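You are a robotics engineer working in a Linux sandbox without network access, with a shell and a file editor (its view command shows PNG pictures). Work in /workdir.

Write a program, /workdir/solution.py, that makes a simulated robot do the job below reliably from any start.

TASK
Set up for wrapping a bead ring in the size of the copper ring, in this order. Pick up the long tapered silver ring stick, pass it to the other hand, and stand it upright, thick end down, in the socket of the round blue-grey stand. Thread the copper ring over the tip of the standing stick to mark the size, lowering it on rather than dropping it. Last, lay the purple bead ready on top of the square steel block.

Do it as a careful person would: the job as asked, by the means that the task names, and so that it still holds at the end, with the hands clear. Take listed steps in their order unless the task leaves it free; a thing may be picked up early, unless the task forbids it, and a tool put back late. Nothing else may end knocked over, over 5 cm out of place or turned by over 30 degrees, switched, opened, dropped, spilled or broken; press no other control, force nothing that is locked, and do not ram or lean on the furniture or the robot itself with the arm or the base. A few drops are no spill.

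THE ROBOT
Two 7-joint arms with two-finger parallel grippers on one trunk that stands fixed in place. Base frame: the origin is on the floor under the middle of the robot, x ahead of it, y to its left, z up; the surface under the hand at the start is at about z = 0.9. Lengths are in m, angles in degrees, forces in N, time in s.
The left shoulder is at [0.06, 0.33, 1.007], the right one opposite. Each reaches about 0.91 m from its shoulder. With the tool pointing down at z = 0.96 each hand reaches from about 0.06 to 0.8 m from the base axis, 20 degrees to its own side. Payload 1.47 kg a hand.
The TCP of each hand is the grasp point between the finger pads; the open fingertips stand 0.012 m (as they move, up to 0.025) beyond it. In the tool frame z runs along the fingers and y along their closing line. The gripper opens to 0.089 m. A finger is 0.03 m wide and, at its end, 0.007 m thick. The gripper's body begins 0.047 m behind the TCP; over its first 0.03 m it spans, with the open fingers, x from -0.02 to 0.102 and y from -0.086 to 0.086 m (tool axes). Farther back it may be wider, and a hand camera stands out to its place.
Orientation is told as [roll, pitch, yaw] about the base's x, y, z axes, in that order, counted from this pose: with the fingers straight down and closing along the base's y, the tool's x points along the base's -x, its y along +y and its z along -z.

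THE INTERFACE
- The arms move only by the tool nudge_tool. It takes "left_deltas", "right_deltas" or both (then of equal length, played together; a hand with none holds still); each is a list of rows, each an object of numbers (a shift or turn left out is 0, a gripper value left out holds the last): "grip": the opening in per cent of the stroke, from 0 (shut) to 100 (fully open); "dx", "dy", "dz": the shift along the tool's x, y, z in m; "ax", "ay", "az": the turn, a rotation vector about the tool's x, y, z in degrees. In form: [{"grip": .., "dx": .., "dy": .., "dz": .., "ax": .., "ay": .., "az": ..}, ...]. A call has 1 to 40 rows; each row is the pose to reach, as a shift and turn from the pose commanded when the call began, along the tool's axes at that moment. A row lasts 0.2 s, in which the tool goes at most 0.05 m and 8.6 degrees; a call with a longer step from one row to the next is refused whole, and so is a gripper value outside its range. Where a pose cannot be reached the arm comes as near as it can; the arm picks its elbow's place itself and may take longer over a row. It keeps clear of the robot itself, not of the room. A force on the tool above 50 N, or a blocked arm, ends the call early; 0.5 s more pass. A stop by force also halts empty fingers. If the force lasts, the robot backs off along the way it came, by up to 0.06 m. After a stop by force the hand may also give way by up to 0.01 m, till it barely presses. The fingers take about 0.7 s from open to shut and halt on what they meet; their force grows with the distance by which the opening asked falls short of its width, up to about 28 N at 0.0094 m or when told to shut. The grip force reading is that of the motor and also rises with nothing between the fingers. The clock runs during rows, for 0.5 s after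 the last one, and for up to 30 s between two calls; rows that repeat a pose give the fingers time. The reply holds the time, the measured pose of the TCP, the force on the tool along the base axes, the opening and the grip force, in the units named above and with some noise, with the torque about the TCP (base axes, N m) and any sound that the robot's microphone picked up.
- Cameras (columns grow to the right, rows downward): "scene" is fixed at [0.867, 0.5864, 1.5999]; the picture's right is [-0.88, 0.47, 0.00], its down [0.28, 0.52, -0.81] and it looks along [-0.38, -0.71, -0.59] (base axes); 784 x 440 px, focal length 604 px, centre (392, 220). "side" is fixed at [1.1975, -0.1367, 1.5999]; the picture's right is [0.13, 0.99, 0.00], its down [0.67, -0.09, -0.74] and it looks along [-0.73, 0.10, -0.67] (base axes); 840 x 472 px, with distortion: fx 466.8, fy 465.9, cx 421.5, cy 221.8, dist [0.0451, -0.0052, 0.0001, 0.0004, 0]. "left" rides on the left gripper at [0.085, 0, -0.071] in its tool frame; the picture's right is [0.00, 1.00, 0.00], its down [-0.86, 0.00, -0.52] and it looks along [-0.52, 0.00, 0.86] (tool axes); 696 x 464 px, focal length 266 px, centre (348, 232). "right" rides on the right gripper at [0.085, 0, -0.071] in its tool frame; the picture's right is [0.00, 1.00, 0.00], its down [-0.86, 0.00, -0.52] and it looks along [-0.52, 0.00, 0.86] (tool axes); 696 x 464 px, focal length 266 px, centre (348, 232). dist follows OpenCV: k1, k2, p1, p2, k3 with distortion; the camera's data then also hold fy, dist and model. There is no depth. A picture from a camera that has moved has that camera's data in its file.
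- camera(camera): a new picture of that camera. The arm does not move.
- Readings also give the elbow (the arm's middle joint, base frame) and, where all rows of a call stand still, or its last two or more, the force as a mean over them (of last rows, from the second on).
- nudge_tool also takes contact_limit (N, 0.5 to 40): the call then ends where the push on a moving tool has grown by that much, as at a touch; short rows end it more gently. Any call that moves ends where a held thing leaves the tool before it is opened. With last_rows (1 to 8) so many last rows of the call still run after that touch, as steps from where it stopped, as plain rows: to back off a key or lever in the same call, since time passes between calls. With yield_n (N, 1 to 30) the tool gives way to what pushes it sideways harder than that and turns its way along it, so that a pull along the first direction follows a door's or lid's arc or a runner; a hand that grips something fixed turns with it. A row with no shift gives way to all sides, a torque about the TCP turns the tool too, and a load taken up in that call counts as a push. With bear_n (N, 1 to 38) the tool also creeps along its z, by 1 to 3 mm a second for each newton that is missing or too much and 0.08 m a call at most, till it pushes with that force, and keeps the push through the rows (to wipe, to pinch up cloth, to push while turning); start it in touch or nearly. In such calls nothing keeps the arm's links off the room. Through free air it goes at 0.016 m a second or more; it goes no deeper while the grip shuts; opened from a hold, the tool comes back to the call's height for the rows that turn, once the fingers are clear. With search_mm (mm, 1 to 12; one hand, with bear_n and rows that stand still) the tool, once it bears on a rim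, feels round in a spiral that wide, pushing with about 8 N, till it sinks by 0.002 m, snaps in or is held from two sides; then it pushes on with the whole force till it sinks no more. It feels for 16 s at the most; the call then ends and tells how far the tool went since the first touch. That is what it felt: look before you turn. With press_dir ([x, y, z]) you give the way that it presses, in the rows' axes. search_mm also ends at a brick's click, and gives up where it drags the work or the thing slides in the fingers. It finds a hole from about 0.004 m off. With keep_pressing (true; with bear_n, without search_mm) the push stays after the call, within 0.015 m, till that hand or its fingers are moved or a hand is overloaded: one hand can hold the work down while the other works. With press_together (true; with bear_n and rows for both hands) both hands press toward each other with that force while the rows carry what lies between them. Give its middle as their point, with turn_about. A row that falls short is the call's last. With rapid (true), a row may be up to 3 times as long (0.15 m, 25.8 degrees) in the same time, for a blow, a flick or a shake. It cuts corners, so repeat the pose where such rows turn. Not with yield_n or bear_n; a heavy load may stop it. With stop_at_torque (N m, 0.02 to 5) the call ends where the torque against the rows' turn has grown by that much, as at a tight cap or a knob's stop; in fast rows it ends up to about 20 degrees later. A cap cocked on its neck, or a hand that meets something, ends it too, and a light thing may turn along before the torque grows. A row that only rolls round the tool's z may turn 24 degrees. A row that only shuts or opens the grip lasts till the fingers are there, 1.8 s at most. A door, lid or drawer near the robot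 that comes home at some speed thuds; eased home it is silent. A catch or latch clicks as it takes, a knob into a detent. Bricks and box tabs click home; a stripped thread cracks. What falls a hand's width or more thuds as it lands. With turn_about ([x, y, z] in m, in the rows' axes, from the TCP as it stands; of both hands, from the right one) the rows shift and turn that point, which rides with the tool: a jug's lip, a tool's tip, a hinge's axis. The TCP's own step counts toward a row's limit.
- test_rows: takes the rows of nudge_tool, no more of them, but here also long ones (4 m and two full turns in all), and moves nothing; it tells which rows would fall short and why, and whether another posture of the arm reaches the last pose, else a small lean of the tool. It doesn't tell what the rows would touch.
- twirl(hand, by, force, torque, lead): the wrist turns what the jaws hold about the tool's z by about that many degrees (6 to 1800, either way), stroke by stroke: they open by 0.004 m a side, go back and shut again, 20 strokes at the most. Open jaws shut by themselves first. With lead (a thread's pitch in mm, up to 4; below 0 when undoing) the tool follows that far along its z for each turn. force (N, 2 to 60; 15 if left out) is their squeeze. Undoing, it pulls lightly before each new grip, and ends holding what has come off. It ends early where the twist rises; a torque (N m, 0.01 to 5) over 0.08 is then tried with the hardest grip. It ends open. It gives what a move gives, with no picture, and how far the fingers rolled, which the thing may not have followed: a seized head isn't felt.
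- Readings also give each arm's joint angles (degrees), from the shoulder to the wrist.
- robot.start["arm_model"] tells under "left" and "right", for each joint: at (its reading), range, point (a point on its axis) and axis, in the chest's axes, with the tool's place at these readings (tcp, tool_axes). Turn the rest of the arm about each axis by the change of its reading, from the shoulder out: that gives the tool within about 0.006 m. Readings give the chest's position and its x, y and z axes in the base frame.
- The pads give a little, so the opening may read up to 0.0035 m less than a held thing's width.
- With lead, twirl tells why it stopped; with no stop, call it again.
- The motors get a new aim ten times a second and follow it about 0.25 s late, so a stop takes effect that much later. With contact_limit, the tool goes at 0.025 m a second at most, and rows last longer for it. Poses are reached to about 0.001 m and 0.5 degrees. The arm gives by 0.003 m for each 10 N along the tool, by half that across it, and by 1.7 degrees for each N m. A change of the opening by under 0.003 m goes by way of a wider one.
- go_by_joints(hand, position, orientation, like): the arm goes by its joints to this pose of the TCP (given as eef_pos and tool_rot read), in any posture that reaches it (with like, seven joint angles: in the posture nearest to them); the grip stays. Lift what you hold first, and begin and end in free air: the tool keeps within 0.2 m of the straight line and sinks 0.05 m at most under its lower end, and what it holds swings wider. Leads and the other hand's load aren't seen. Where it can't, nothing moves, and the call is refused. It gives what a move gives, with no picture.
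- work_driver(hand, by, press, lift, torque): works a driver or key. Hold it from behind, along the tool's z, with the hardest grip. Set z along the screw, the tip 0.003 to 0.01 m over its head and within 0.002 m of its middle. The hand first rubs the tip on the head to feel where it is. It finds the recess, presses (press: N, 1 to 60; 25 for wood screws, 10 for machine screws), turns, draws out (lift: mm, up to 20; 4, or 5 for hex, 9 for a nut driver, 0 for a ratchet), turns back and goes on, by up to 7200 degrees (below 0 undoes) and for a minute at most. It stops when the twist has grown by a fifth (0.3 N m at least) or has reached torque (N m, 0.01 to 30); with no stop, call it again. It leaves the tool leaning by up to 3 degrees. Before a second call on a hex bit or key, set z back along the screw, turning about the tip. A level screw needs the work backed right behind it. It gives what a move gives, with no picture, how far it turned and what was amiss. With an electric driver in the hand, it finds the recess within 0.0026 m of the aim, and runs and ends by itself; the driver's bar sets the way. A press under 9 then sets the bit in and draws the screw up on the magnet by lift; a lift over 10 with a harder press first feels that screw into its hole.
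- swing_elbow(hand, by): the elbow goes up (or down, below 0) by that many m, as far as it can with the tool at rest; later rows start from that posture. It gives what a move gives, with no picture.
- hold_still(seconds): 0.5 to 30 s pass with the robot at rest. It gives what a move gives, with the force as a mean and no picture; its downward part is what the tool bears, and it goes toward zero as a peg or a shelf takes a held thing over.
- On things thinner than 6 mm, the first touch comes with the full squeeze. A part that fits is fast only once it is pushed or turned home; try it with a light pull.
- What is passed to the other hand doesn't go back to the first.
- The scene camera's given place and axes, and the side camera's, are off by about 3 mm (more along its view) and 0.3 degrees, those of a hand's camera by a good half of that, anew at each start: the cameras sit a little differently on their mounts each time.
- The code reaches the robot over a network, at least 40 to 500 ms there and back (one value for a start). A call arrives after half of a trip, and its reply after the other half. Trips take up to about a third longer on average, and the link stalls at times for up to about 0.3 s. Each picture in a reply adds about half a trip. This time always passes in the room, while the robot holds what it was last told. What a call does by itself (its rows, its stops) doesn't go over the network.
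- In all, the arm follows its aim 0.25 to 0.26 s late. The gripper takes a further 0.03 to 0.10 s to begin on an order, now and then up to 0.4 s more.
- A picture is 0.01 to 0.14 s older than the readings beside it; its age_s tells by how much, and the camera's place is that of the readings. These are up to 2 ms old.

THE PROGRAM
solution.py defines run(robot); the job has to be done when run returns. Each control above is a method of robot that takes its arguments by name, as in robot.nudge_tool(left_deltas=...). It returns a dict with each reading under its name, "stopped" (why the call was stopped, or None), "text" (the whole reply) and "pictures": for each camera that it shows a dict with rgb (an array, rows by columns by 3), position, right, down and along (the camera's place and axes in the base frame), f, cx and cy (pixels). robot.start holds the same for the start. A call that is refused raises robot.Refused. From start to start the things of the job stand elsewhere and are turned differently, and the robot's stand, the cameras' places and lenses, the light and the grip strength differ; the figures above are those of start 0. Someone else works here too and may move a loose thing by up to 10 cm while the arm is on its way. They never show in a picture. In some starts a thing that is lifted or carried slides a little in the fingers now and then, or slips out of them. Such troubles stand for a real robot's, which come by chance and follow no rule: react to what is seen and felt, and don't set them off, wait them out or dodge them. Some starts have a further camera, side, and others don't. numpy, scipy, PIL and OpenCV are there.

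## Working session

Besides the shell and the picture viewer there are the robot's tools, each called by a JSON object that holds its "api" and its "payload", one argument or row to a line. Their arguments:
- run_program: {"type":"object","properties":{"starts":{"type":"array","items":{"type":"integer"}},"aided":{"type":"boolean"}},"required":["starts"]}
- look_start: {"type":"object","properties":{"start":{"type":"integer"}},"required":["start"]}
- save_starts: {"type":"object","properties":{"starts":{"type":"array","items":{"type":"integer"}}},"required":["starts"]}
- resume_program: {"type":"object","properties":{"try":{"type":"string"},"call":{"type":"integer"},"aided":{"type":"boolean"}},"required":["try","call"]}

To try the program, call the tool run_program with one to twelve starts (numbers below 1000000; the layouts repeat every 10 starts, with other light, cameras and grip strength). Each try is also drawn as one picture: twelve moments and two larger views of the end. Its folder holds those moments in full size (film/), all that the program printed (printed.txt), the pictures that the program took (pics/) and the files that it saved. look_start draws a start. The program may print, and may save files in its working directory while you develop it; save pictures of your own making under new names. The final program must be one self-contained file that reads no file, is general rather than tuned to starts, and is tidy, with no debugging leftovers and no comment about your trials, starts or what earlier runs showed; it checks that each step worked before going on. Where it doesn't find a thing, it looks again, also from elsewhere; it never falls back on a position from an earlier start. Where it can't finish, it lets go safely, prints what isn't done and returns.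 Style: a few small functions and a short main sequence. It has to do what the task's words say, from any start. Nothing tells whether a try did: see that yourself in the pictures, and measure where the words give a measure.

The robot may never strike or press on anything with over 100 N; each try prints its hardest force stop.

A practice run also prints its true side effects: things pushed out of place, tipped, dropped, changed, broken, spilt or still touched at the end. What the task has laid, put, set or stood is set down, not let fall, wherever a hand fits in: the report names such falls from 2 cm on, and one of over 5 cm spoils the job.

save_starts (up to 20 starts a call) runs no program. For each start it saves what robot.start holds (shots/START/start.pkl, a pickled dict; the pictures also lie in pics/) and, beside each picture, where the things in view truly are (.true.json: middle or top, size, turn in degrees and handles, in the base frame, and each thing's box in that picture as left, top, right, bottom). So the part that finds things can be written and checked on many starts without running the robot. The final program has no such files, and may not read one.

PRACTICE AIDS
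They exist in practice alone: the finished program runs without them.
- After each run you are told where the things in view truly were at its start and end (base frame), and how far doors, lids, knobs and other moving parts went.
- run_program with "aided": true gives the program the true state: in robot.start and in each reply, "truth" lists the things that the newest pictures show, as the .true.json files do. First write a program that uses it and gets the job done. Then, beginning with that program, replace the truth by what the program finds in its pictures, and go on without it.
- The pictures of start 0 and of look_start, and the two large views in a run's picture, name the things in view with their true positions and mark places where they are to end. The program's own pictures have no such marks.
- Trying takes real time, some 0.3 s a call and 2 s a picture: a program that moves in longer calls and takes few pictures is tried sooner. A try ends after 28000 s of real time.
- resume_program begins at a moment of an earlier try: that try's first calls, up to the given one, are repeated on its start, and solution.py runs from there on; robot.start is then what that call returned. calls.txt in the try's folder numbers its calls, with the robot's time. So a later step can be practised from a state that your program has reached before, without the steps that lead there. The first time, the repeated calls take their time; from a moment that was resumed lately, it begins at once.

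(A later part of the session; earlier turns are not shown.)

```bash
cd /workdir/dev; cat p_4job.py
```

```text
# ---------------------------------------------------------------- picking up and putting down

def grasps(thing, place, turn, at=PICK_AT):
    """Options for gripping a thing that lies at a place, with the lowest corner of the fingertips on the surface."""
    if thing is STICK:
        place = place + (at - STICK_LENGTH / 2) * level(turn)
        ways = [(turn, -lean, lean / 40) for lean in range(15, 45, 5)] + [(turn, 1, 2), (turn, 15, 4)]
    elif thing is RING:
        ways = [(azimuth, RING_LEAN, 0) for azimuth in range(0, 360, 10)]
    else:
        ways = [(turn + 45 * k, lean, (0, 6, 3, 6)[k % 4] + abs(lean) / 8) for k in range(8) for lean in (1, 15, -15, 30, -30)]
    options = []
    for azimuth, lean, cost in ways:
        R = tool_axes(azimuth, lean)
        corner_to_middle = np.clip(0.6 * thing.height / np.tan(np.radians(2 * lean)), -FINGER_HALF_WIDTH, FINGER_HALF_WIDTH)
        p = place - corner_to_middle * level(azimuth) - R @ [FINGER_HALF_WIDTH * np.sign(lean), 0, FINGERTIP]
        options.append((R, [p + HOVER * UP, p], cost))
    return options


def grasp_cost(arm, thing, place, turn=0.0, touching=None):
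    return arm.plan(grasps(thing, place, turn), OPENING[thing], touching or thing)[0]


def hover(arm, thing, options):
    """Go to the start of the best option for a thing's place, until a look from there confirms it; returns the way on."""
    arm.go(options(*arm.bench.where(thing)), touching=thing)
    for _ in range(4):
        arm.bench.look_again(thing, arm)
        looked_from = arm.p
        places = arm.go(options(*arm.bench.where(thing)), touching=thing)[1]
        if np.linalg.norm(arm.p - looked_from) < 0.025:
            return places
    raise Setback(f"the {thing.name} does not stay in one place")


def shut_on(arm, thing):
    arm.grip(SHUT_TO[thing])
    if not HELD_WIDTH[thing][0] < arm.width < HELD_WIDTH[thing][1]:
        arm.let_go(thing)
        raise Setback(f"the fingers missed the {thing.name}")


def pick(bench, thing, later_cost):
    """Pick a thing up with the arm for which this and what follows cost least; returns that arm."""
    bench.park()
    arm = min(bench.arms, key=lambda arm: grasp_cost(arm, thing, *bench.where(thing)) + min(later_cost(arm), 100))
    arm.grip(OPENING[thing])
    at = BALANCE_AT if arm is bench.receiver else PICK_AT
    above, down = hover(arm, thing, lambda place, turn: grasps(thing, place, turn, at))
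    if arm.lower(down) > 0.004:
        arm.line(above)
        raise Setback(f"the fingers met something over the {thing.name}")
    shut_on(arm, thing)
    place, turn = bench.where(thing)
    arm.hold(thing, *(lying_stick(place, turn) if thing is STICK else (place + thing.height * UP, UP)), centred=True)
    bench.forget(thing)
    arm.line(arm.p + HOVER * UP)
    return arm


def put_down(arm):
    """Lay what an arm holds on a free part of the table."""
    origin, axis = arm.held_pose
    if arm.held is STICK:
        lean = np.degrees(np.arctan2(axis[2], -axis[0]))
        options = [(tool_axes(azimuth, lean), [np.array([x, y, TABLE + FINGERTIP + height]) for height in (0.08, 0.015)], 0)
                   for x, y, azimuth in product((0.45, 0.6), (-0.3, 0, 0.3), range(0, 360, 45))]
    else:
        options = [option for x, y in product((0.45, 0.6), (-0.3, 0, 0.3))
                   for option in arm.carrying([np.array([x, y, TABLE + height]) for height in (0.06, 0.004)])]
    arm.lower(arm.go(options, touching=arm.held)[1][1], beyond=0.03)
    arm.let_go(arm.held)


# ---------------------------------------------------------------- measuring close up

def measure_held(arm, pictures, shifts, tilt):
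    """Find how a thing sits in the fingers; it may have slid along and across its axis and tilted between the pads."""
    origin, axis = arm.carried()
    closing = arm.R[:, 1]
    across = np.cross(closing, axis)
    match, fair, good = (stick_score, 0.5, 0.85) if arm.held is STICK else (ring_score, 0.25, 0.4)
    fits = []
    for doubt in (1, 2, 4):
        spread = [doubt * shifts[0] * axis, doubt * shifts[1] * across, 0.0008 * closing, doubt * tilt * across, 0.012 * closing]
        fits.append(fit_pose(match, pictures, origin, axis, (arm.p - origin) @ axis, spread))
        if fits[-1][2] > good:
            break
    origin, axis, quality = max(fits, key=lambda fit: fit[2])
    if quality < fair:
        raise Setback(f"the {arm.held.name} cannot be made out in the fingers")
    arm.hold(arm.held, origin, axis)


def measure_upright(match, pictures, origin, doubt):
    """The origin and the quality of the best fit for an upright thing that is expected near a place."""
    spread = [0.0005 * UP, doubt * level(0), doubt * level(90), 0.002 * level(0), 0.002 * level(90)]
    return fit_pose(match, pictures, origin, UP, 0, spread)[::2]


def watchers(arm, point, distance, apart, slants):
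    """Have the other hand look at a point too, from about so many degrees round; returns the arms that see it."""
    options = [(R, places, abs(abs(by) - apart) / 15) for by in range(-165, 195, 15) if abs(by) >= 45
               for R, places, _ in views(point, distance, [azimuth_of(arm.R[:, 2]) + by], slants)]
    try:
        arm.other.go(options)
    except Setback:
        return [arm]
    return [arm.other, arm]


# ---------------------------------------------------------------- the three steps

def takings(giver, foot):
    """Options for the other hand to take the upright stick, coming in level and below the giver's fingers."""
    options = []
    for apart, lean in product((80, 90, 100, 115, 130), (50, 55, 60)):
        azimuth = azimuth_of(giver.R[:, 2]) + giver.outward * apart
        R = tool_axes(azimuth, lean)
        p = foot + TAKE_AT * UP - 0.005 * R[:, 2]
        options.append((R, [p - 0.08 * level(azimuth), p], abs(apart - 90) / 20))
    return options


def pass_stick(giver):
    """Hold the stick upright over the table and let the other hand take it lower down."""
    taker, height = giver.other, TABLE + 0.08
    taker.park()
    taker.grip(OPENING[STICK])
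    giver.go([option for x, y in product((0.42, 0.5, 0.58), (-0.12, 0, 0.12)) for option in giver.carrying([np.array([x, y, height])])
              if 35 < -giver.outward * azimuth_of(option[0][:, 2]) < 70])
    foot = np.r_[giver.carried()[0][:2], height]
    before, at = taker.go(takings(giver, foot), touching=STICK)[1]
    for _ in range(3):
        measure_held(giver, [taker.look(), giver.look()], (0.008, 0.003), 0.06)
        amiss = np.linalg.norm(giver.carried()[0] - foot)
        giver.line(*giver.holding_at(foot))
        if amiss < 0.008:
            break
    if taker.line(at, contact_limit=4):
        taker.line(before)
        raise Setback("the second hand bumped into the stick")
    shut_on(taker, STICK)
    taker.hold(STICK, *giver.carried(), centred=True)
    giver.bench.receiver = taker
    giver.let_go(STICK)


def line_up_stick(arm):
    """Hold the stick upright over the socket, and measure both until they are in line."""
    stand = arm.bench.where(STAND)[0]
    over = (STAND_TOP + 0.03) * UP
    arm.go(arm.carrying([stand + over + HOVER * UP, stand + over, stand + STAND_FOOT * UP]), touching=STAND)
    arm.line(*arm.holding_at(stand + over), contact_limit=4)
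    arms = watchers(arm, stand + over, 0.2, 90, (55, 65, 75))
    for _ in range(3):
        pictures = [watcher.look() for watcher in arms]
        place, quality = measure_upright(stand_score, pictures, stand, 0.003)
        if quality < 0.25:
            raise Setback("the stand is no longer where it was")
        stand = np.r_[place[:2], TABLE]
        measure_held(arm, pictures, (0.003, 0.002), 0.04)
        if np.linalg.norm(arm.carried()[0] - stand - over) < 0.006:
            break
        arm.line(*arm.holding_at(stand + over), contact_limit=4)
    return stand


def sink_stick(arm, stand):
    """Tilt the stick, hook its lower edge into the socket, draw it to the far wall and right it as it sinks; returns how deep."""
    side = level(azimuth_of(arm.R[:, 1] * np.sign(arm.R[:, 1] @ (stand - arm.other.p))))
    rim, tilted = stand + STAND_TOP * UP, unit(UP + 0.18 * side)
    arm.line(*arm.holding_at(rim + 0.025 * UP - 0.004 * side, tilted))
    touched = arm.lower(arm.holding_at(rim - 0.004 * side, tilted)[0], 1.5, beyond=0.012)
    if abs(touched) > 0.009:
        return 0.0
    rim[2] += touched
    arm.follow([arm.holding_at(rim + 0.004 * side, tilted), arm.holding_at(rim + 0.001 * side)], 0.004, **arm.bearing_down(3))
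    foot = arm.carried()[0]
    if foot[2] < rim[2] - 0.006:
        wiggle = [unit(UP + 0.03 * level(azimuth)) for azimuth in range(0, 720, 45)] + [UP]
        arm.follow([arm.holding_at(foot, axis) for axis in wiggle], 0.004, **arm.bearing_down(8))
    return rim[2] - arm.carried()[0][2]


def insert_stick(arm):
    bench = arm.bench
    arm.other.park()
    for _ in range(3):
        stand = line_up_stick(arm)
        bench.stood = True
        bench.note(STAND, stand)
        if sink_stick(arm, stand) > STAND_TOP - STAND_FOOT - 0.005:
            return arm.let_go(STICK)
        arm.line(arm.holding_at(stand + (STAND_TOP + 0.03) * UP)[0], speed=0.05)
        bench.stood = False
        bench.note(STAND, stand)
    raise Setback("the stick does not go into the socket")


def stand_stick(bench):
    def later_cost(arm):
        if bench.receiver:
            return 0 if arm is bench.receiver else 100
        return grasp_cost(arm.other, RING, bench.where(STAND)[0] + 0.1 * UP, touching=STAND)

    arm = bench.holder(STICK) or pick(bench, STICK, later_cost)
    if arm is not bench.receiver:
        pass_stick(arm)
    insert_stick(bench.receiver)


def stick_stands(bench):
    foot = bench.where(STAND)[0] + STAND_FOOT * UP
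    return bench.stood and bench.shows(lambda picture: measure_upright(stick_score, [picture], foot, 0.002)[1] > 0.8,
                                       views(foot + STICK_LENGTH / 2 * UP, 0.23, slants=(65, 80)))


def thread_ring(bench):
    stand = bench.where(STAND)[0]
    later_cost = lambda arm: sum(grasp_cost(arm, RING, stand + h * UP, touching=STAND) for h in (SEAT_HEIGHT, TIP_HEIGHT))
    arm = bench.holder(RING) or pick(bench, RING, later_cost)
    arm.other.park()
    options = arm.carrying([stand + h * UP for h in (TIP_HEIGHT + 0.025, TIP_HEIGHT - 0.06, SEAT_HEIGHT)])
    arm.go([(R, places, 3 * arm.outward * R[1, 2]) for R, places, _ in options], touching=STAND)    # best from its own side
    pictures = [watcher.look() for watcher in watchers(arm, stand + TIP_HEIGHT * UP, 0.17, 145, (50, 60))]
    foot, quality = measure_upright(stick_score, pictures, stand + STAND_FOOT * UP, 0.0015)
    if quality < 0.3:
        raise Setback("the stick is no longer where it was")
    measure_held(arm, pictures, (0.0015, 0.002), 0.1)
    over, R = arm.holding_at(foot + (STICK_LENGTH + RING.height) * UP)
    home = over - (TIP_HEIGHT + RING.height - SEAT_HEIGHT) * UP
    arm.line(over + 0.012 * UP, R)
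    if arm.lower(over, beyond=0.008) > -0.006 or not -0.013 < arm.lower(home, beyond=0.015) < 0.012:
        arm.line(over + 0.025 * UP)
        raise Setback("the ring did not go down the stick")
    arm.let_go(RING)


def ring_is_on(bench):
    seat = bench.where(STAND)[0] + SEAT_HEIGHT * UP
    spread = [0.004 * UP, 0.001 * level(0), 0.001 * level(90), 0.02 * level(0), 0.02 * level(90)]
    return bench.shows(lambda picture: fit_pose(ring_score, [picture], seat, UP, 0, spread)[2] > 0.25,
                       views(seat, 0.2, slants=(65, 80)))


def lay_bead(bench):
    def layings(place, _):
        places = [place + (BLOCK_TOP + BEAD.height + height) * UP for height in (0.04, 0)]
        return [option for tilt in (0, 12, -12, 25, -25) for option in arm.carrying(places, tilt)]

    later_cost = lambda arm: grasp_cost(arm, BEAD, bench.where(BLOCK)[0] + BLOCK_TOP * UP, touching=BLOCK)
    arm = bench.holder(BEAD) or pick(bench, BEAD, later_cost)
    arm.other.park()
    above, down = hover(arm, BLOCK, layings)
    if not -0.006 < arm.lower(down, beyond=0.008) < 0.014:
        arm.line(above)
        raise Setback("the bead did not come down on the block")
    arm.let_go(BEAD)


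def bead_is_on(bench):
    top = bench.where(BLOCK)[0] + BLOCK_TOP * UP

    def on_top(picture):
        quality, place, _ = best_match(BEAD, [picture], top, BLOCK_SIDE / 2)
        return quality > BEAD.least and np.linalg.norm(place - top) < BLOCK_SIDE / 2 - BEAD.radius

    return bench.shows(on_top, views(top, 0.18, slants=(0, 15, 30)))


# ---------------------------------------------------------------- the job

STEPS = (("pass the stick to the other hand and stand it in the socket", STICK, STAND, stand_stick, stick_stands),
         ("thread the copper ring on the stick", RING, STAND, thread_ring, ring_is_on),
         ("lay the purple bead on the block", BEAD, BLOCK, lay_bead, bead_is_on))


def carry_out(bench, thing, goal, step, is_done):
    """Try a step until a look shows it done; each new try finds things anew, and every second one takes a new grip."""
    setbacks = (Setback, bench.robot.Refused)
    for attempt in range(TRIES):
        try:
            if attempt % 2 == 0 and bench.holder(thing):
                put_down(bench.holder(thing))
            if attempt:
                bench.survey([goal] if bench.holder(thing) else [goal, thing])
            step(bench)
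        except setbacks as setback:
            print(f"Setback: {setback}.")
        with suppress(*setbacks):
            if not bench.holder(thing) and is_done(bench):
                return True
    return False


def clear_hands(bench):
    for arm in bench.arms:
        for _ in range(3):
            with suppress(Setback, bench.robot.Refused):
                if arm.held:
                    put_down(arm)
                arm.park()


def run(robot):
    bench = Bench(robot)
    with suppress(Setback, robot.Refused):
        bench.survey([STICK, STAND, RING, BEAD, BLOCK])
    for done, (_, *step) in enumerate(STEPS):
        if not carry_out(bench, *step):
            print("Not done:", "; ".join(name for name, *_ in STEPS[done:]))
            break
    clear_hands(bench)
```

```bash
cd /workdir/dev; cat p_1see.py p_1top.py
```

```text
# ---------------------------------------------------------------- pictures

class Picture:
    """A picture with its camera, for looking up what is seen at points of the base frame."""

    def __init__(self, data, robot_spheres):
        self.rgb = cv2.GaussianBlur(data["rgb"].astype(np.float32), (0, 0), 0.6)
        self.eye = np.array(data["position"], float)
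        self.axes = unit(np.array([data["right"], data["down"], data["along"]], float))
        self.focal = np.array([data["f"], data.get("fy", data["f"])])
        self.centre = np.array([data["cx"], data["cy"]]) - 0.5
        self.k1, self.k2 = data.get("dist", (0.0, 0.0))[:2]
        self.free = self.not_hidden_by(*robot_spheres)
        red, green, blue = np.moveaxis(np.log(self.rgb + 12), -1, 0)
        tint = np.dstack([green, red - green, blue - green])
        wooden = (self.free > 0) & (red > green - 0.05) & (green > blue + 0.2)
        self.tint = tint - np.median(tint[wooden] if wooden.any() else tint[0], 0)    # lighter, redder, bluer than the table

    def not_hidden_by(self, centres, radii):
        """An image that is 0 where these spheres or a gripper's rim may be in view, and 1 elsewhere."""
        height, width = self.rgb.shape[:2]
        xy = (np.dstack(np.meshgrid(np.arange(1.5, width, 4), np.arange(1.5, height, 4))) - self.centre) / self.focal
        rays = unit(np.dstack([xy, np.ones(xy.shape[:2])])) @ self.axes
        squares = np.sum((centres - self.eye) ** 2, 1) - radii ** 2
        hidden = np.any(rays @ (centres - self.eye)[squares > 0].T > np.sqrt(squares[squares > 0]), -1) | (xy[..., 1] > 0.71)
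        return cv2.resize(cv2.erode(np.float32(~hidden), None), (width, height), interpolation=cv2.INTER_NEAREST)

    def pixels(self, points):
        seen = (points - self.eye) @ self.axes.T
        xy = seen[..., :2] / np.maximum(seen[..., 2:], 1e-3)
        r2 = np.minimum(np.sum(xy ** 2, -1, keepdims=True), 4.0)
        return xy * (1 + self.k1 * r2 + self.k2 * r2 ** 2) * self.focal + self.centre

    def sample(self, image, uv):
        """The image's values at these pixels; beyond its border they are 0."""
        flat = np.clip(uv, -9, 9999).reshape(-1, uv.shape[-2], 2).astype(np.float32)
        return cv2.remap(image, flat, None, cv2.INTER_LINEAR).reshape(uv.shape[:-1] + image.shape[2:])

    def across(self, image, curves, offsets):
        """The image's values at these offsets in pixels to the right of the curves (..., points, 3)."""
        uv = self.pixels(curves)
        normal = unit(np.gradient(uv, axis=-2) + 1e-9)[..., ::-1] * [-1, 1]
        inside = np.all((uv > 3) & (uv < np.array(image.shape[1::-1]) - 4), -1)
        inside = inside[..., None] if image.ndim == 3 else inside
        return [self.sample(image, uv + offset * normal) * inside for offset in offsets]


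def search(score, guess, spread, rounds=14, count=300):
    """The values that score best near a guess, and their score; score(rows, reach) blurs over reach pixels."""
    mean, cover = np.array(guess, float), np.diag(np.square(spread))
    for reach in np.linspace(2.5, 1.0, rounds):
        rows = RNG.multivariate_normal(mean, cover, count)
        best = rows[np.argsort(score(rows, reach))[-count // 8:]]
        mean, cover = best.mean(0), 0.75 * np.cov(best.T) + 0.25 * cover
    return mean, float(score(mean[None], 1.0)[0])


def circle(centres, radius, angles, u=level(0.0), v=level(90.0)):
    """Points at these angles (radians) on circles in the planes of u and v."""
    angles = angles[..., None]
    return centres[..., None, :] + radius * (np.cos(angles) * u[..., None, :] + np.sin(angles) * v[..., None, :])


def camera_shift(picture, R, width):
    """How far a hand camera sits from its stated place, in tool axes, judged by where its open fingers appear."""
    edges = FINGER_EDGES + [0, width / 2, 0]
    edges = np.concatenate([edges, edges[:, ::-1] * [1, -1, 1]])
    curves = picture.eye + (np.linspace(edges[:, 0], edges[:, 1], 8, axis=1) - CAMERA_AT) @ R.T
    grey = picture.rgb.mean(-1)

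    def score(shifts, reach):
        inside, outside = picture.across(grey, curves - (shifts @ R.T)[:, None, None], (-reach, reach))
        return np.mean(outside - inside, (1, 2))

    return search(score, np.zeros(3), [0.002] * 3)[0]


def facing(picture, origin, axis):
    """Unit vectors across each axis, toward the camera and to the side, and the camera's distance from the axis."""
    toward = picture.eye - origin
    toward -= axis * np.sum(toward * axis, -1, keepdims=True)
    return unit(toward), np.cross(axis, unit(toward)), np.linalg.norm(toward, axis=-1)


def stand_score(picture, foot, axis, reach):
    """How much darker a picture is inside the outlines of stands at these places: their foot, tube and socket."""
    u, v, distance = facing(picture, foot, axis)
    half, chamfer = np.linspace(-1.35, 1.35, 24), 0.0018
    arcs = [circle(foot + height * axis, radius, half + turn, u, v) for height, radius, turn in (
        (chamfer, STAND_R, 0), (STAND_FOOT - chamfer, STAND_R, np.pi), (STAND_TOP, SOCKET_R, 0), (STAND_TOP, SOCKET_R, np.pi))]
    edges = circle(foot, TUBE_R, np.arccos(TUBE_R / np.maximum(distance, TUBE_R))[:, None] * [1, -1], u, v)
    rise = np.linspace(0.5, 0.95, 24)[:, None] * STAND_TOP * UP
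    curves = np.stack(arcs + [edges[:, :1] + rise, edges[:, 1:] + rise[::-1]], 1)
    inside, outside = picture.across(np.sqrt(picture.rgb[..., 1]), curves, (-reach, reach))
    return np.mean(np.tanh((outside - inside) / 2), (1, 2))


def stick_rim(picture, foot, axis, s):
    """Points on the camera's side of the circle round each stick at s."""
    return circle(foot + s * axis, stick_radius(s), np.linspace(-1.25, 1.25, 12), *facing(picture, foot, axis)[:2])


def band_score(picture, foot, axis):
    """How much darker a picture is on the black band of each stick than beside it."""
    below, band, above = (picture.sample(picture.rgb, picture.pixels(stick_rim(picture, foot, axis, BAND_AT + d))).mean(-1)
                          for d in (-0.0045, 0, 0.0045))
    return np.mean((np.minimum(below, above) - band) / (np.minimum(below, above) + band + 30), 1)


def stick_score(picture, foot, axis, reach):
    """How well sticks with these feet and axes fit a picture: their sides, their ends and their band."""
    u, v, distance = facing(picture, foot, axis)

    def outline(curves):
        inner, outer, beyond = picture.across(picture.rgb, curves, (-reach, reach, 3 * reach))
        step = lambda a, b: np.linalg.norm((a - b).reshape(len(foot), -1, 4, 3).mean(2), axis=-1)
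        edge = step(inner, outer)
        return np.mean((edge - 0.7 * step(outer, beyond)) / (edge + 12), 1)

    s = np.linspace(0.002, STICK_LENGTH - 0.002, 64)[:, None]
    lean = THICK_R / distance[:, None, None]
    middle = foot[:, None] + s * axis[:, None] + stick_radius(s) * lean * u[:, None]
    aside = stick_radius(s) * np.sqrt(1 - np.minimum(lean, 0.9) ** 2) * v[:, None]
    sides = outline(np.stack([middle + aside, (middle - aside)[:, ::-1]], 1))
    thick_end, tip = (stick_rim(picture, foot, axis, s) for s in (0.0, STICK_LENGTH))
    return 2 * sides + 0.7 * outline(thick_end) + 0.3 * outline(tip[:, ::-1]) + band_score(picture, foot, axis)


def ring_score(picture, centre, axis, reach):
    """How much redder a picture is inside the outlines of rings with these centres and axes than outside."""
    axis = axis * np.sign(np.sum((picture.eye - centre) * axis, -1, keepdims=True))
    u, v, _ = facing(picture, centre, axis)
    half, rise = np.linspace(-1.5, 1.5, 16), 0.4 * RING_HEIGHT * axis
    near, far = circle(centre - rise, RING_R, half, u, v), circle(centre + rise, RING_R, np.pi + half, u, v)
    curves = np.stack([near, np.linspace(near[:, -1], far[:, 0], 16, axis=1),
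                       far, np.linspace(far[:, -1], near[:, 0], 16, axis=1)], 1)
    inside, outside = np.clip(picture.across(picture.tint[..., 1].copy(), curves, (-reach, reach)), 0, 0.5)
    return np.mean(inside - outside, 2) @ [1.4, 0.6, 1.4, 0.6]


def fit_pose(match, pictures, origin, axis, pivot, spread):
    """The origin, axis and quality that match best near a guess.

    spread holds five vectors: how far the point at pivot on the axis may be off (along the axis first), and the axis.
    """
    spread = np.array(spread)

    def poses(rows):
        axes = unit(axis + rows[:, 3:] @ spread[3:])
        return origin + pivot * (axis - axes) + rows[:, :3] @ spread[:3], axes

    def score(rows, reach):
        return np.mean([match(picture, *poses(rows), reach) for picture in pictures], 0) - 0.003 * np.sum(rows ** 2, 1)

    def attempt():
        rows = search(score, np.zeros(5), np.ones(5), 10)[0] + np.linspace(-4, 4, 81)[:, None] * np.eye(5)[0]
        return search(score, rows[np.argmax(score(rows, 1.5))], [0.15, 0.4, 0.4, 0.4, 0.4], 12)

    best, quality = max((attempt() for _ in range(3)), key=lambda found: found[1])
    (origin,), (axis,) = poses(best[None])
    return origin, axis, quality


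# ---------------------------------------------------------------- things on the table

@dataclass(frozen=True)
class Thing:
    """How a thing looks from above."""
    name: str
    outline: object    # distance from its edge (below 0 inside) at places u, v along and across it
    colour: object     # how like the thing a spot is that is so much lighter, redder and bluer than the table
    radius: float      # of a circle round it
    height: float      # at which the outline is seen
    grain: float       # its finest detail
    turns: range       # the ways it may lie, in degrees
    least: float       # the poorest match that counts


STICK = Thing("ring stick",
              lambda u, v: np.maximum(np.abs(v) - 0.75 * stick_radius(u + STICK_LENGTH / 2), np.abs(u) - STICK_LENGTH / 2),
              lambda light, red, blue: np.minimum(blue / 0.4, 1),
              radius=STICK_LENGTH / 2, height=THICK_R, grain=0.004, turns=range(0, 360, 3), least=0.66)
STAND = Thing("stand",
              lambda u, v: np.hypot(u, v) - STAND_R,
              lambda light, red, blue: np.clip(np.min([blue / 0.6, -red / 0.25, -light / 0.4], 0), 0, 1),
              radius=STAND_R, height=STAND_FOOT, grain=0.004, turns=range(1), least=0.72)
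RING = Thing("copper ring",
             lambda u, v: np.abs(np.hypot(u, v) - RING_R + 0.001) - 0.002,
             lambda light, red, blue: np.clip(red / 0.2, -0.15, 2),
             radius=RING_R, height=RING_HEIGHT / 2, grain=0.0015, turns=range(1), least=0.48)
BEAD = Thing("purple bead",
             lambda u, v: (np.hypot(u / BEAD_LENGTH, v / BEAD_WIDTH) - 0.5) * BEAD_WIDTH,
             lambda light, red, blue: np.clip((blue + np.minimum(red, 0.15) - 0.5) / 0.5, 0, 1),
             radius=BEAD_LENGTH / 2, height=BEAD_HEIGHT / 2, grain=0.002, turns=range(0, 180, 30), least=0.4)
BLOCK = Thing("steel block",
              lambda u, v: np.maximum(np.abs(u), np.abs(v)) - BLOCK_SIDE / 2,
              lambda light, red, blue: np.clip(np.minimum(blue / 0.4, 3 + red / 0.12), 0, 1),
              radius=0.71 * BLOCK_SIDE, height=BLOCK_TOP, grain=0.003, turns=range(0, 90, 10), least=0.78)


def top_view(pictures, centre, reach, step):
    """Points of a level grid, the tint seen there (near, steep views count for more), and whether any picture shows them."""
    x, y = (np.arange(-count, count + 1) * step for count in np.broadcast_to(np.ceil(np.divide(reach, step)), 2))
    grid = centre + np.dstack(np.meshgrid(x, y, 0.0, indexing="ij"))
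    tint, total = 0.0, 1e-9
    for picture in pictures:
        uv, rays = picture.pixels(grid), picture.eye - grid
        weight = picture.sample(picture.free, uv) * (rays[..., 2] / np.sum(rays ** 2, -1)) ** 4
        tint, total = tint + weight[..., None] * picture.sample(picture.tint, uv), total + weight
    return grid, np.float32(tint / total[..., None]), np.float32(total > 0.02)


def matches(thing, pictures, centre, reach, step, turns):
    """Points round the centre, how well the thing's outline fits the colours at each, and its best turn there."""
    margin = 4 * thing.grain
    border = int((thing.radius + margin) / step) + 1
    grid, tint, seen = top_view(pictures, centre + thing.height * UP, np.add(reach, border * step), step)
    like = thing.colour(*np.moveaxis(tint, -1, 0))
    x, y = np.mgrid[-border:border + 1, -border:border + 1] * step
    scores = []
    for c, s, _ in level(np.array(turns, float)):
        distance = thing.outline(c * x + s * y, c * y - s * x)
        window = (np.abs(distance) < margin) / np.sum(np.abs(distance) < margin)
        shape = np.clip(0.5 - distance / thing.grain, 0, 1)
        total = lambda image, kernel: cv2.matchTemplate(image * seen, np.float32(kernel * window), cv2.TM_CCORR)
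        share = np.maximum(total(seen, 1), 0.1)
        a, b, aa, bb, ab = (total(*pair) / share for pair in
                            ((like, 1), (seen, shape), (like ** 2, 1), (seen, shape ** 2), (like, shape)))
        scores.append((ab - a * b) / np.sqrt((np.abs(aa - a * a) + 0.02) * (np.abs(bb - b * b) + 0.001)) * np.minimum(1, share / 0.6))
    return grid[border:-border, border:-border] - thing.height * UP, np.max(scores, 0), np.array(turns)[np.argmax(scores, 0)]


def best_match(thing, pictures, centre, reach, turns=None):
    """The quality, place and turn of the best match for a thing within reach of a centre."""
    places, scores, turns = matches(thing, pictures, centre, reach, thing.grain, turns or thing.turns)
    found = []
    for _ in range(3):
        best = np.unravel_index(np.argmax(scores), scores.shape)
        scores[np.linalg.norm(places - places[best], axis=-1) < thing.radius + 0.01] = -1
        near = turns[best] + thing.turns.step * np.linspace(-1, 1, 9 if len(thing.turns) > 1 else 1)
        fine_places, fine_scores, fine_turns = matches(thing, pictures, places[best], 3 * thing.grain, thing.grain / 4, near)
        best = np.unravel_index(np.argmax(fine_scores), fine_scores.shape)
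        found.append((fine_scores[best], fine_places[best], fine_turns[best]))
    return max(found, key=lambda match: match[0])


def lying_stick(place, turn):
    """The foot and axis of a stick that lies on its taper with its middle over a place."""
    return place - STICK_LENGTH / 2 * level(turn) + (THICK_R + TAPER * BAND_AT) * UP, unit(level(turn) - TAPER * UP)


def slide_to_band(pictures, place, turn):
    """A lying stick's place, shifted along it to where its band is, if the pictures show that."""
    places = place + np.linspace(-0.07, 0.07, 141)[:, None] * level(turn)
    scores = sum(band_score(picture, *lying_stick(places, turn)) for picture in pictures)
    return places[np.argmax(scores)] if scores.max() > 0.18 else place


def apart_from(points, posts):
    """Which of these points lie clear of all posts (x, y, radius, top)."""
    return np.all([np.hypot(points[..., 0] - x, points[..., 1] - y) > radius + 0.012 for x, y, radius, _ in posts], 0)


def clutter_posts(pictures, known):
    """Posts on whatever lies on the table apart from the known ones; a thing is taken to be as high as it is wide."""
    step = 0.003
    grid, tint, _ = top_view(pictures, WORK_MIDDLE + 0.008 * UP, WORK_REACH, step)
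    light, red, blue = np.moveaxis(tint, -1, 0)
    foreign = np.uint8((light < -0.7) | (np.abs(red) > 0.22) | (blue > 0.4))
    labels = cv2.connectedComponents(cv2.dilate(foreign, np.ones((3, 3))))[1]
    foreign[np.isin(labels, labels[[0, -1]])] = 0    # the floor, before and behind the table
    foreign *= apart_from(grid, known)
    width = cv2.dilate(2 * step * cv2.distanceTransform(foreign, cv2.DIST_L2, 3), np.ones((11, 11))) * foreign
    width = cv2.dilate(width, np.ones((3, 3)))[::4, ::4]
    taken = width > 2.5 * step
    return np.c_[grid[::4, ::4, :2][taken], np.full(taken.sum(), step), TABLE + np.minimum(width[taken], 0.07)]
```

```bash
cd /workdir/dev; cat t_debug.py; cat lg; cat stats.py; ls /workdir /workdir/runs 2>/dev/null | tail -30
```

```text
# ================= debugging wrapper (dev only)
import pickle, time, sys, traceback, contextlib
np.set_printoptions(precision=4,suppress=True,linewidth=170)
_S=dict(n=0,truth={})
def _tr(name):
    t=_S['truth'].get(name); return t and (t['centre'],t['yaw'],t['tilt'])
_call=Bench.call
def _dcall(self,name,**kw):
    _S['b']=self
    real=self.robot
    class Spy:
        Refused=real.Refused; start=real.start
        def __getattr__(s,k):
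            def f(**kw):
                try: r=getattr(real,k)(**kw)
                except real.Refused as e: print('  REFUSED',k,{a:np.round(b,3).tolist() if isinstance(b,list) and not isinstance(b[0],dict) else b for a,b in kw.items()},e); raise
                _S['n']+=1
                for t in r.get('truth',[]):
                    if 'centre' in t: _S['truth'][t['name']]=t
                if k=='camera': print(f"  {_S['n']} camera",kw['camera'])
                for side in ('left','right'):
                    if side+'_deltas' in kw or kw.get('hand')==side:
                        print(f"  {_S['n']} {k[:5]} {side[0]} t{r['time']}",r[side+'_eef_pos'],r[side+'_tool_rot'],'F',r.get(side+'_mean force',r[side+'_force']),'w',r[side+'_gripper_width'],'q',np.round(r[side+'_joint angles']).astype(int),(r['stopped'] or '')[:200], [l[:100] for l in r['text'].split('\n') if l and not l.startswith(('stopped','left_','right_','chest','time','left joints','right joints'))] or '')
                return r
            return f
    self.robot=Spy()
    try: return _call(self,name,**kw)
    finally: self.robot=real
Bench.call=_dcall
_pic=Bench.picture
def _dpic(self,camera):
    p=_pic(self,camera); p.tag=f"s{_S['n']:03d}_{camera}.pkl"
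    sp=[arm.spheres(arm.q[None]) for arm in self.arms]
    d=dict(self.readings['pictures'][camera],position=p.eye,right=p.axes[0],down=p.axes[1],along=p.axes[2])
    pickle.dump((d,(np.vstack([c[0] for c,r in sp]),np.hstack([r for c,r in sp]))),open(p.tag,'wb')); return p
Bench.picture=_dpic
def _rec(kind,**d): _S.setdefault('rec',[]).append(dict(d,kind=kind,n=_S['n'],truth=dict(_S['truth']))); pickle.dump(_S['rec'],open('rec.pkl','wb'))
_fit=fit_pose
def fit_pose(match,pictures,origin,axis,pivot,spread):
    out=_fit(match,pictures,origin,axis,pivot,spread)
    who=sys._getframe(1).f_code.co_name
    if who=='<lambda>': who='ring_is_on'
    if who.startswith('measure'): who=sys._getframe(2).f_code.co_name.replace('<lambda>','stick_stands')+'.'+who[8:]
    _rec('fit',match=match.__name__,who=who,pics=[p.tag for p in pictures],origin=origin,axis=axis,pivot=pivot,spread=np.array(spread),out=out)
    print('FIT',who,match.__name__,'q %.2f'%out[2],'origin',out[0],'d',((out[0]-origin)*1e3).round(1),'axis',out[1].round(3),'was',axis.round(3),'mid',out[0]+.145*out[1] if match is stick_score else '',_tr({stick_score:'ring stick',ring_score:'copper ring',stand_score:'ring stick stand'}[match]) or ''); return out
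_bm=best_match
def best_match(thing,pictures,centre,reach,turns=None):
    out=_bm(thing,pictures,centre,reach,turns); _rec('match',thing=thing.name,pics=[p.tag for p in pictures],centre=centre,reach=reach,out=out); print('MATCH',thing.name,'q %.2f'%out[0],out[1],out[2],len(pictures)); return out
_sl=slide_to_band
def slide_to_band(*a):
    out=_sl(*a); print('SLIDE',out); return out
_plan=Arm.plan
def _dplan(self,*a,**k):
    t=time.process_time(); out=_plan(self,*a,**k); print('  plan',self.side,sys._getframe(1).f_code.co_name,sys._getframe(2).f_code.co_name,'cost %.1f'%out[0],'%.1fs'%(time.process_time()-t)); return out
Arm.plan=_dplan
def _sb(self,msg): Exception.__init__(self,msg); print('SETBACK',msg); _S.setdefault('sb',[]).append(f"{_S['n']}:{msg}")
Setback.__init__=_sb
_run=run
def run(robot):
    with contextlib.redirect_stdout(open('log.txt','w',buffering=1)):
        try: _run(robot)
        except Exception: traceback.print_exc(file=sys.stdout); _S.setdefault('sb',[]).append('CRASH')
    print(_S.get('sb','ok'))
#!/bin/sh
# lg run from to : compact log between call numbers
python3 - "$@" <<'P'
import sys,re,glob
f=glob.glob(f'/workdir/runs/{sys.argv[1]}/log.txt')[0]; a,b=int(sys.argv[2]),int(sys.argv[3]); n=0; full=len(sys.argv)>4
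for l in open(f):
    m=re.match(r'  (\d+) ',l)
    if m: n=int(m[1])
    if a<=n<=b and (full or not re.search(r'go_by|camera|  plan',l)):
        l=l.rstrip().replace('the force on the tool changed by as much as was asked','TOUCH'); l=re.sub(r'; the comm.*','',l); l=re.sub(r' +',' ',l)
        if not full: l=re.sub(r' q \[[^\]]*\]','',l)
        print(l[:260])
P
import sys,pickle,glob,collections,numpy as np,os
d=collections.defaultdict(list)
for pat in sys.argv[1:]:
  for run in sorted(glob.glob(f'/workdir/runs/{pat}')):
    if not os.path.exists(run+'/rec.pkl'): continue
    for r in pickle.load(open(run+'/rec.pkl','rb')):
        if r['kind']=='fit': d[r['who']].append((r['out'][2],run.split('start')[-1],r['n']))
        else: d[r['thing']+(' survey' if len(r['pics'])>1 else ' check' if np.isscalar(r['reach']) and r['reach']<.05 else ' close')].append((r['out'][0],run.split('start')[-1],r['n']))
for k,v in d.items():
    v.sort(); q=[x[0] for x in v]; print('%-26s n %3d med %.2f max %.2f  low:'%(k,len(q),np.median(q),q[-1]),' '.join('%.2f(%s@%d)'%x for x in v[:4]))
022_start644
022_start755
022_start866
022_start977
023_start60
023_start61
023_start62
023_start63
023_start64
023_start65
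023_start66
023_start67
023_start68
023_start69
024_start61
024_start69
024_start70
024_start73
024_start75
024_start77
025_start4000
025_start4001
025_start4002
025_start4003
025_start4004
025_start4005
025_start4006
025_start4007
025_start4008
025_start4009
```

```bash
cd /workdir/dev; grep -n "SETBACK\|REFUSED\|meet the other\|blocked" ../runs/025_start4003/log.txt | cut -c1-260; ./lg '025_start4003' 55 100 f | cut -c1-240 | head -90
```

```text
83:  REFUSED go_by_joints {'hand': 'right', 'position': [0.61, 0.187, 1.185], 'orientation': [-44.762, -67.888, 76.649], 'like': [71.365, 25.018, -40.006, 86.486, -61.445, -0.109, -118.158]} it found no way there; nothing moved
107:  REFUSED go_by_joints {'hand': 'left', 'position': [0.328, 0.556, 1.063], 'orientation': [-0.0, 85.0, 120.0], 'like': [-46.741, 11.673, -31.156, 116.387, 56.634, 125.471, -142.176]} it found no way there; nothing moved
108:  REFUSED go_by_joints {'hand': 'left', 'position': [0.328, 0.54, 1.035], 'orientation': [0.708, 80.192, 125.597], 'like': [-46.271, 4.786, -30.128, 125.543, 54.917, 114.386, -141.988]} it found no way there; nothing moved
109:  REFUSED go_by_joints {'hand': 'left', 'position': [0.327, 0.531, 1.02], 'orientation': [0.476, 77.691, 127.549], 'like': [-46.035, 1.343, -29.614, 130.122, 54.059, 108.843, -141.894]} it found no way there; nothing moved
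110:  63 nudge l t185.4 [0.3259, 0.522, 1.0057] [0.0, 75.2, 129.0] F [-0.9, 1.6, 0.7] w 0.0549 q [ -46   -2  -29  134   53  104 -142] stopped in row 2 (left hand): the arm was blocked (arm near the other arm); the commanded pose is now the measured one ['stops
111:SETBACK the left arm was stopped on its way
211:SETBACK the ring stick is nowhere to be seen
 55 camera right
FIT line_up_stick.upright stand_score q 0.33 origin [0.4002 0.4302 0.8998] d [ 0.2 -0.8 -0.2] axis [-0.001 0. 1. ] was [0. 0. 1.] mid
FIT line_up_stick.held stick_score q 0.79 origin [0.3979 0.4339 0.9892] d [-0.2 1.6 -0.2] axis [ 0.02 -0.01 1. ] was [0. 0. 1.] mid [0.4008 0.4324 1.1342]
FIT line_up_stick.held stick_score q 0.41 origin [0.3981 0.4337 0.9759] d [ -0. 1.4 -13.5] axis [ 0.013 -0.002 1. ] was [0. 0. 1.] mid [0.4 0.4335 1.1209]
FIT line_up_stick.held stick_score q 0.55 origin [0.3984 0.434 0.9609] d [ 0.3 1.7 -28.6] axis [-0.106 -0.098 0.99 ] was [0. 0. 1.] mid [0.3831 0.4198 1.1043]
 56 nudge r t156.4 [0.4031, 0.4181, 1.0707] [17.8, -59.5, 24.0] F [-0.02, -0.07, -2.48] w 0.0251 q [ 78 42 -18 68 -40 18 -111]
 57 nudge r t158.3 [0.4018, 0.4178, 1.0539] [17.7, -59.5, 24.1] F [0.02, -0.25, -2.71] w 0.0251 q [ 79 43 -19 70 -41 16 -109]
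 58 nudge r t161.0 [0.4023, 0.4178, 1.0458] [17.8, -59.5, 23.9] F [0.1, -0.2, -0.7] w 0.0251 q [ 79 43 -20 70 -42 16 -107] stopped in row 9 (right hand): TOUCH
 59 nudge r t168.3 [0.3963, 0.4247, 1.0255] [-2.3, -60.8, 41.0] F [-1.09, 0.29, -2.11] w 0.0251 q [ 82 47 -21 66 -45 23 -110]
 60 nudge r t176.3 [0.3961, 0.4257, 0.9989] [-1.6, -61.2, 40.8] F [-0.73, 1.48, 5.37] w 0.0251 q [ 82 49 -23 67 -48 20 -105]
 61 nudge r t179.8 [0.3961, 0.4257, 0.9989] [-1.6, -61.2, 40.8] F [-0.06, 0.1, 0.1] w 0.0556 q [ 82 49 -23 67 -48 20 -105]
 62 nudge r t181.6 [0.3823, 0.4125, 1.0013] [-2.5, -60.6, 41.6] F [0.6, 0.5, 0.0] w 0.0556 q [ 85 45 -24 73 -51 19 -103] ['right hand out of reach, approached as far as the arm can: row 2 (row 2: the arm would meet the othe']
 plan left <lambda> watch cost 0.1 0.5s
 plan right <lambda> watch cost 0.4 0.3s
 plan left go watch cost 0.1 0.5s
 REFUSED go_by_joints {'hand': 'left', 'position': [0.328, 0.556, 1.063], 'orientation': [-0.0, 85.0, 120.0], 'like': [-46.741, 11.673, -31.156, 116.387, 56.634, 125.471, -142.176]} it found no way there; nothing moved
 REFUSED go_by_joints {'hand': 'left', 'position': [0.328, 0.54, 1.035], 'orientation': [0.708, 80.192, 125.597], 'like': [-46.271, 4.786, -30.128, 125.543, 54.917, 114.386, -141.988]} it found no way there; nothing moved
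 REFUSED go_by_joints {'hand': 'left', 'position': [0.327, 0.531, 1.02], 'orientation': [0.476, 77.691, 127.549], 'like': [-46.035, 1.343, -29.614, 130.122, 54.059, 108.843, -141.894]} it found no way there; nothing moved
 63 nudge l t185.4 [0.3259, 0.522, 1.0057] [0.0, 75.2, 129.0] F [-0.9, 1.6, 0.7] w 0.0549 q [ -46 -2 -29 134 53 104 -142] stopped in row 2 (left hand): the arm was blocked (arm near the other arm)
SETBACK the left arm was stopped on its way
 plan left go park cost 0.3 0.8s
 64 go_by l t187.9 [0.2767, 0.5638, 1.0917] [-8.3, 38.9, 95.0] F [0.5, 0.2, -0.6] w 0.0549 q [ -41 -11 -24 111 23 108 -144] ['stops so far: 1']
 65 go_by l t189.6 [0.1997, 0.6195, 1.25] [-0.3, -0.2, 90.1] F [-0.4, -0.2, -0.5] w 0.0549 q [ -38 -21 -17 88 -6 111 -147] ['stops so far: 1']
 plan right go park cost 0.6 0.9s
 66 go_by r t194.2 [0.3571, 0.3849, 1.0613] [-2.5, -60.6, 41.6] F [-0.2, -0.7, -0.7] w 0.0558 q [ 88 33 -24 81 -52 23 -105] ['stops so far: 1']
 67 go_by r t196.2 [0.6123, -0.2639, 1.2922] [24.0, -41.7, -66.5] F [0.6, -1.0, 0.1] w 0.0558 q [ 55 -4 -33 84 -41 72 -97] ['stops so far: 1']
 68 go_by r t199.0 [0.2011, -0.6198, 1.2504] [0.2, 0.0, -120.0] F [0.2, -0.6, 0.9] w 0.0558 q [ 21 -38 -42 86 -29 121 -91] ['stops so far: 1']
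 69 camera scene
 70 camera side
 plan left <lambda> watch cost 0.4 0.4s
 plan right <lambda> watch cost inf 0.2s
 plan left go watch cost 0.4 0.3s
 71 go_by l t203.8 [0.4628, 0.5284, 1.2276] [-11.5, -1.1, 135.4] F [0.3, 0.3, 0.2] w 0.0549 q [-27 -8 3 85 -5 92 -69] ['stops so far: 1']
 72 go_by l t207.1 [0.6243, 0.2608, 1.1842] [-0.1, 20.0, -179.9] F [0.8, 0.2, -0.9] w 0.0549 q [-10 5 20 82 -5 73 10] ['stops so far: 1']
 73 camera left
 plan left <lambda> watch cost inf 0.2s
 plan right <lambda> watch cost 0.4 0.3s
 plan right go watch cost 0.4 0.2s
 74 go_by r t211.1 [0.4493, -0.4814, 1.2614] [11.5, 6.1, -148.3] F [-0.4, -0.3, -0.2] w 0.0554 q [ 25 -16 -33 84 -14 97 -43] ['stops so far: 1']
 75 go_by r t213.9 [0.6243, -0.2608, 1.1851] [0.2, 20.0, -179.8] F [0.1, 0.1, 0.5] w 0.0555 q [ 29 5 -23 82 -1 73 7] ['stops so far: 1']
 76 camera right
 plan left <lambda> watch cost 0.4 0.9s
 plan right <lambda> watch cost inf 0.3s
 plan left go watch cost 0.4 0.5s
 77 go_by l t218.6 [0.4399, 0.2454, 1.2243] [-3.7, 19.9, 178.9] F [0.2, -0.6, 0.7] w 0.0549 q [ -3 -28 14 106 0 82 10] ['stops so far: 1']
 78 go_by l t220.5 [0.2749, 0.2602, 1.1838] [0.1, 20.1, 180.0] F [0.9, 0.4, -0.1] w 0.0549 q [ 2 -60 9 129 5 91 9] ['stops so far: 1']
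 79 camera left
 plan left <lambda> watch cost inf 0.3s
 plan right <lambda> watch cost 0.4 0.7s
 plan right go watch cost 0.4 0.7s
 80 go_by r t225.2 [0.4404, -0.2395, 1.2189] [-5.2, 17.2, -179.9] F [-0.5, 0.9, 0.0] w 0.0553 q [ 29 -27 -11 106 -5 82 17] ['stops so far: 1']
 81 go_by r t226.9 [0.2744, -0.2599, 1.1845] [0.0, 20.1, 179.9] F [-0.7, 0.9, -0.4] w 0.0553 q [ 33 -58 -2 129 -12 92 30] ['stops so far: 1']
 82 camera right
MATCH stand q 0.88 [0.4 0.428 0.9 ] -1.0 6
MATCH ring stick q 0.47 [ 0.605 -0.319 0.9 ] 188.25 6
 plan left go park cost 0.4 0.9s
 83 go_by l t234.5 [0.2896, 0.4422, 1.2381] [6.1, 10.5, -152.9] F [0.7, 1.6, -0.7] w 0.0549 q [ -5 -43 -12 108 -5 102 11] ['stops so far: 1']
 84 go_by l t235.9 [0.2005, 0.6201, 1.2496] [0.2, 0.1, -119.8] F [-0.2, 0.0, 0.5] w 0.0549 q [-12 -25 -32 87 -14 113 12] ['stops so far: 1']
 plan right go park cost 0.3 0.7s
 85 go_by r t238.1 [0.2855, -0.4429, 1.2441] [-4.2, 11.9, 152.5] F [1.2, 0.2, -0.6] w 0.0551 q [ 30 -51 -21 106 -22 108 32] ['stops so far: 1']
 86 go_by r t239.8 [0.2001, -0.6202, 1.2501] [0.0, -0.1, 120.1] F [0.6, 0.0, 0.5] w 0.0553 q [ 30 -43 -42 84 -34 125 35] ['stops so far: 1']
 87 camera scene
 88 camera side
 plan left <lambda> watch cost 0.2 0.5s
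 plan right <lambda> watch cost inf 0.3s
 plan left go watch cost 0.2 0.2s
 89 go_by l t243.8 [0.5807, 0.3329, 1.1838] [0.1, 19.7, -179.9] F [0.0, 0.5, -0.8] w 0.0549 q [ 11 -5 -11 94 -1 72 1] ['stops so far: 1']
 90 camera left
 plan left <lambda> watch cost inf 0.3s
 plan right <lambda> watch cost 0.3 0.3s
 plan right go watch cost 0.3 0.3s
 91 go_by r t247.8 [0.4265, -0.5255, 1.2266] [-1.9, 16.3, 151.0] F [0.9, -0.3, -0.1] w 0.0553 q [ 35 -31 -41 97 -25 90 21] ['stops so far: 1']
 92 go_by r t249.5 [0.5737, -0.3625, 1.1701] [0.1, 29.8, -179.8] F [-0.6, 0.5, -0.7] w 0.0553 q [ 48 -21 -43 110 -19 57 10] ['stops so far: 1']
 93 camera right
 plan left <lambda> watch cost 0.3 0.9s
 plan right <lambda> watch cost 0.3 0.3s
 plan right go watch cost 0.3 0.3s
 94 go_by r t254.3 [0.2855, 0.2249, 1.1713] [0.0, 29.9, -89.9] F [0.5, 0.0, -0.3] w 0.0556 q [ 76 4 -13 89 16 60 -32] ['stops so far: 1']
 95 camera right
 plan left <lambda> watch cost inf 0.3s
 plan right <lambda> watch cost 0.4 1.0s
 plan right go watch cost 0.4 0.8s
 96 go_by r t258.8 [0.3856, -0.0804, 1.2226] [6.7, 17.3, -88.1] F [-0.2, -0.5, 1.3] w 0.0556 q [ 60 -22 -21 100 2 85 -51] ['stops so far: 1']
 97 go_by r t261.1 [0.3082, -0.3614, 1.1902] [0.0, 9.8, -89.9] F [0.4, 0.4, 0.0] w 0.0556 q [ 45 -48 -29 111 -13 108 -71] ['stops so far: 1']
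 98 camera right
MATCH ring stick q 0.45 [0.91 0.627 0.9 ] 49.5 6
 plan left go park cost 0.2 0.8s
 99 go_by l t268.9 [0.2023, 0.6192, 1.2504] [0.1, 0.0, -150.1] F [0.1, 0.3, 0.3] w 0.0549 q [-11 -25 -33 87 -14 114 -17] ['stops so far: 1']
 plan right go park cost 0.2 0.7s
 100 go_by r t271.3 [0.2001, -0.62, 1.2501] [0.1, 0.3, -119.9] F [0.7, 0.2, 2.2] w 0.0556 q [ 37 -48 -41 84 -38 129 -80] ['stops so far: 1']
```

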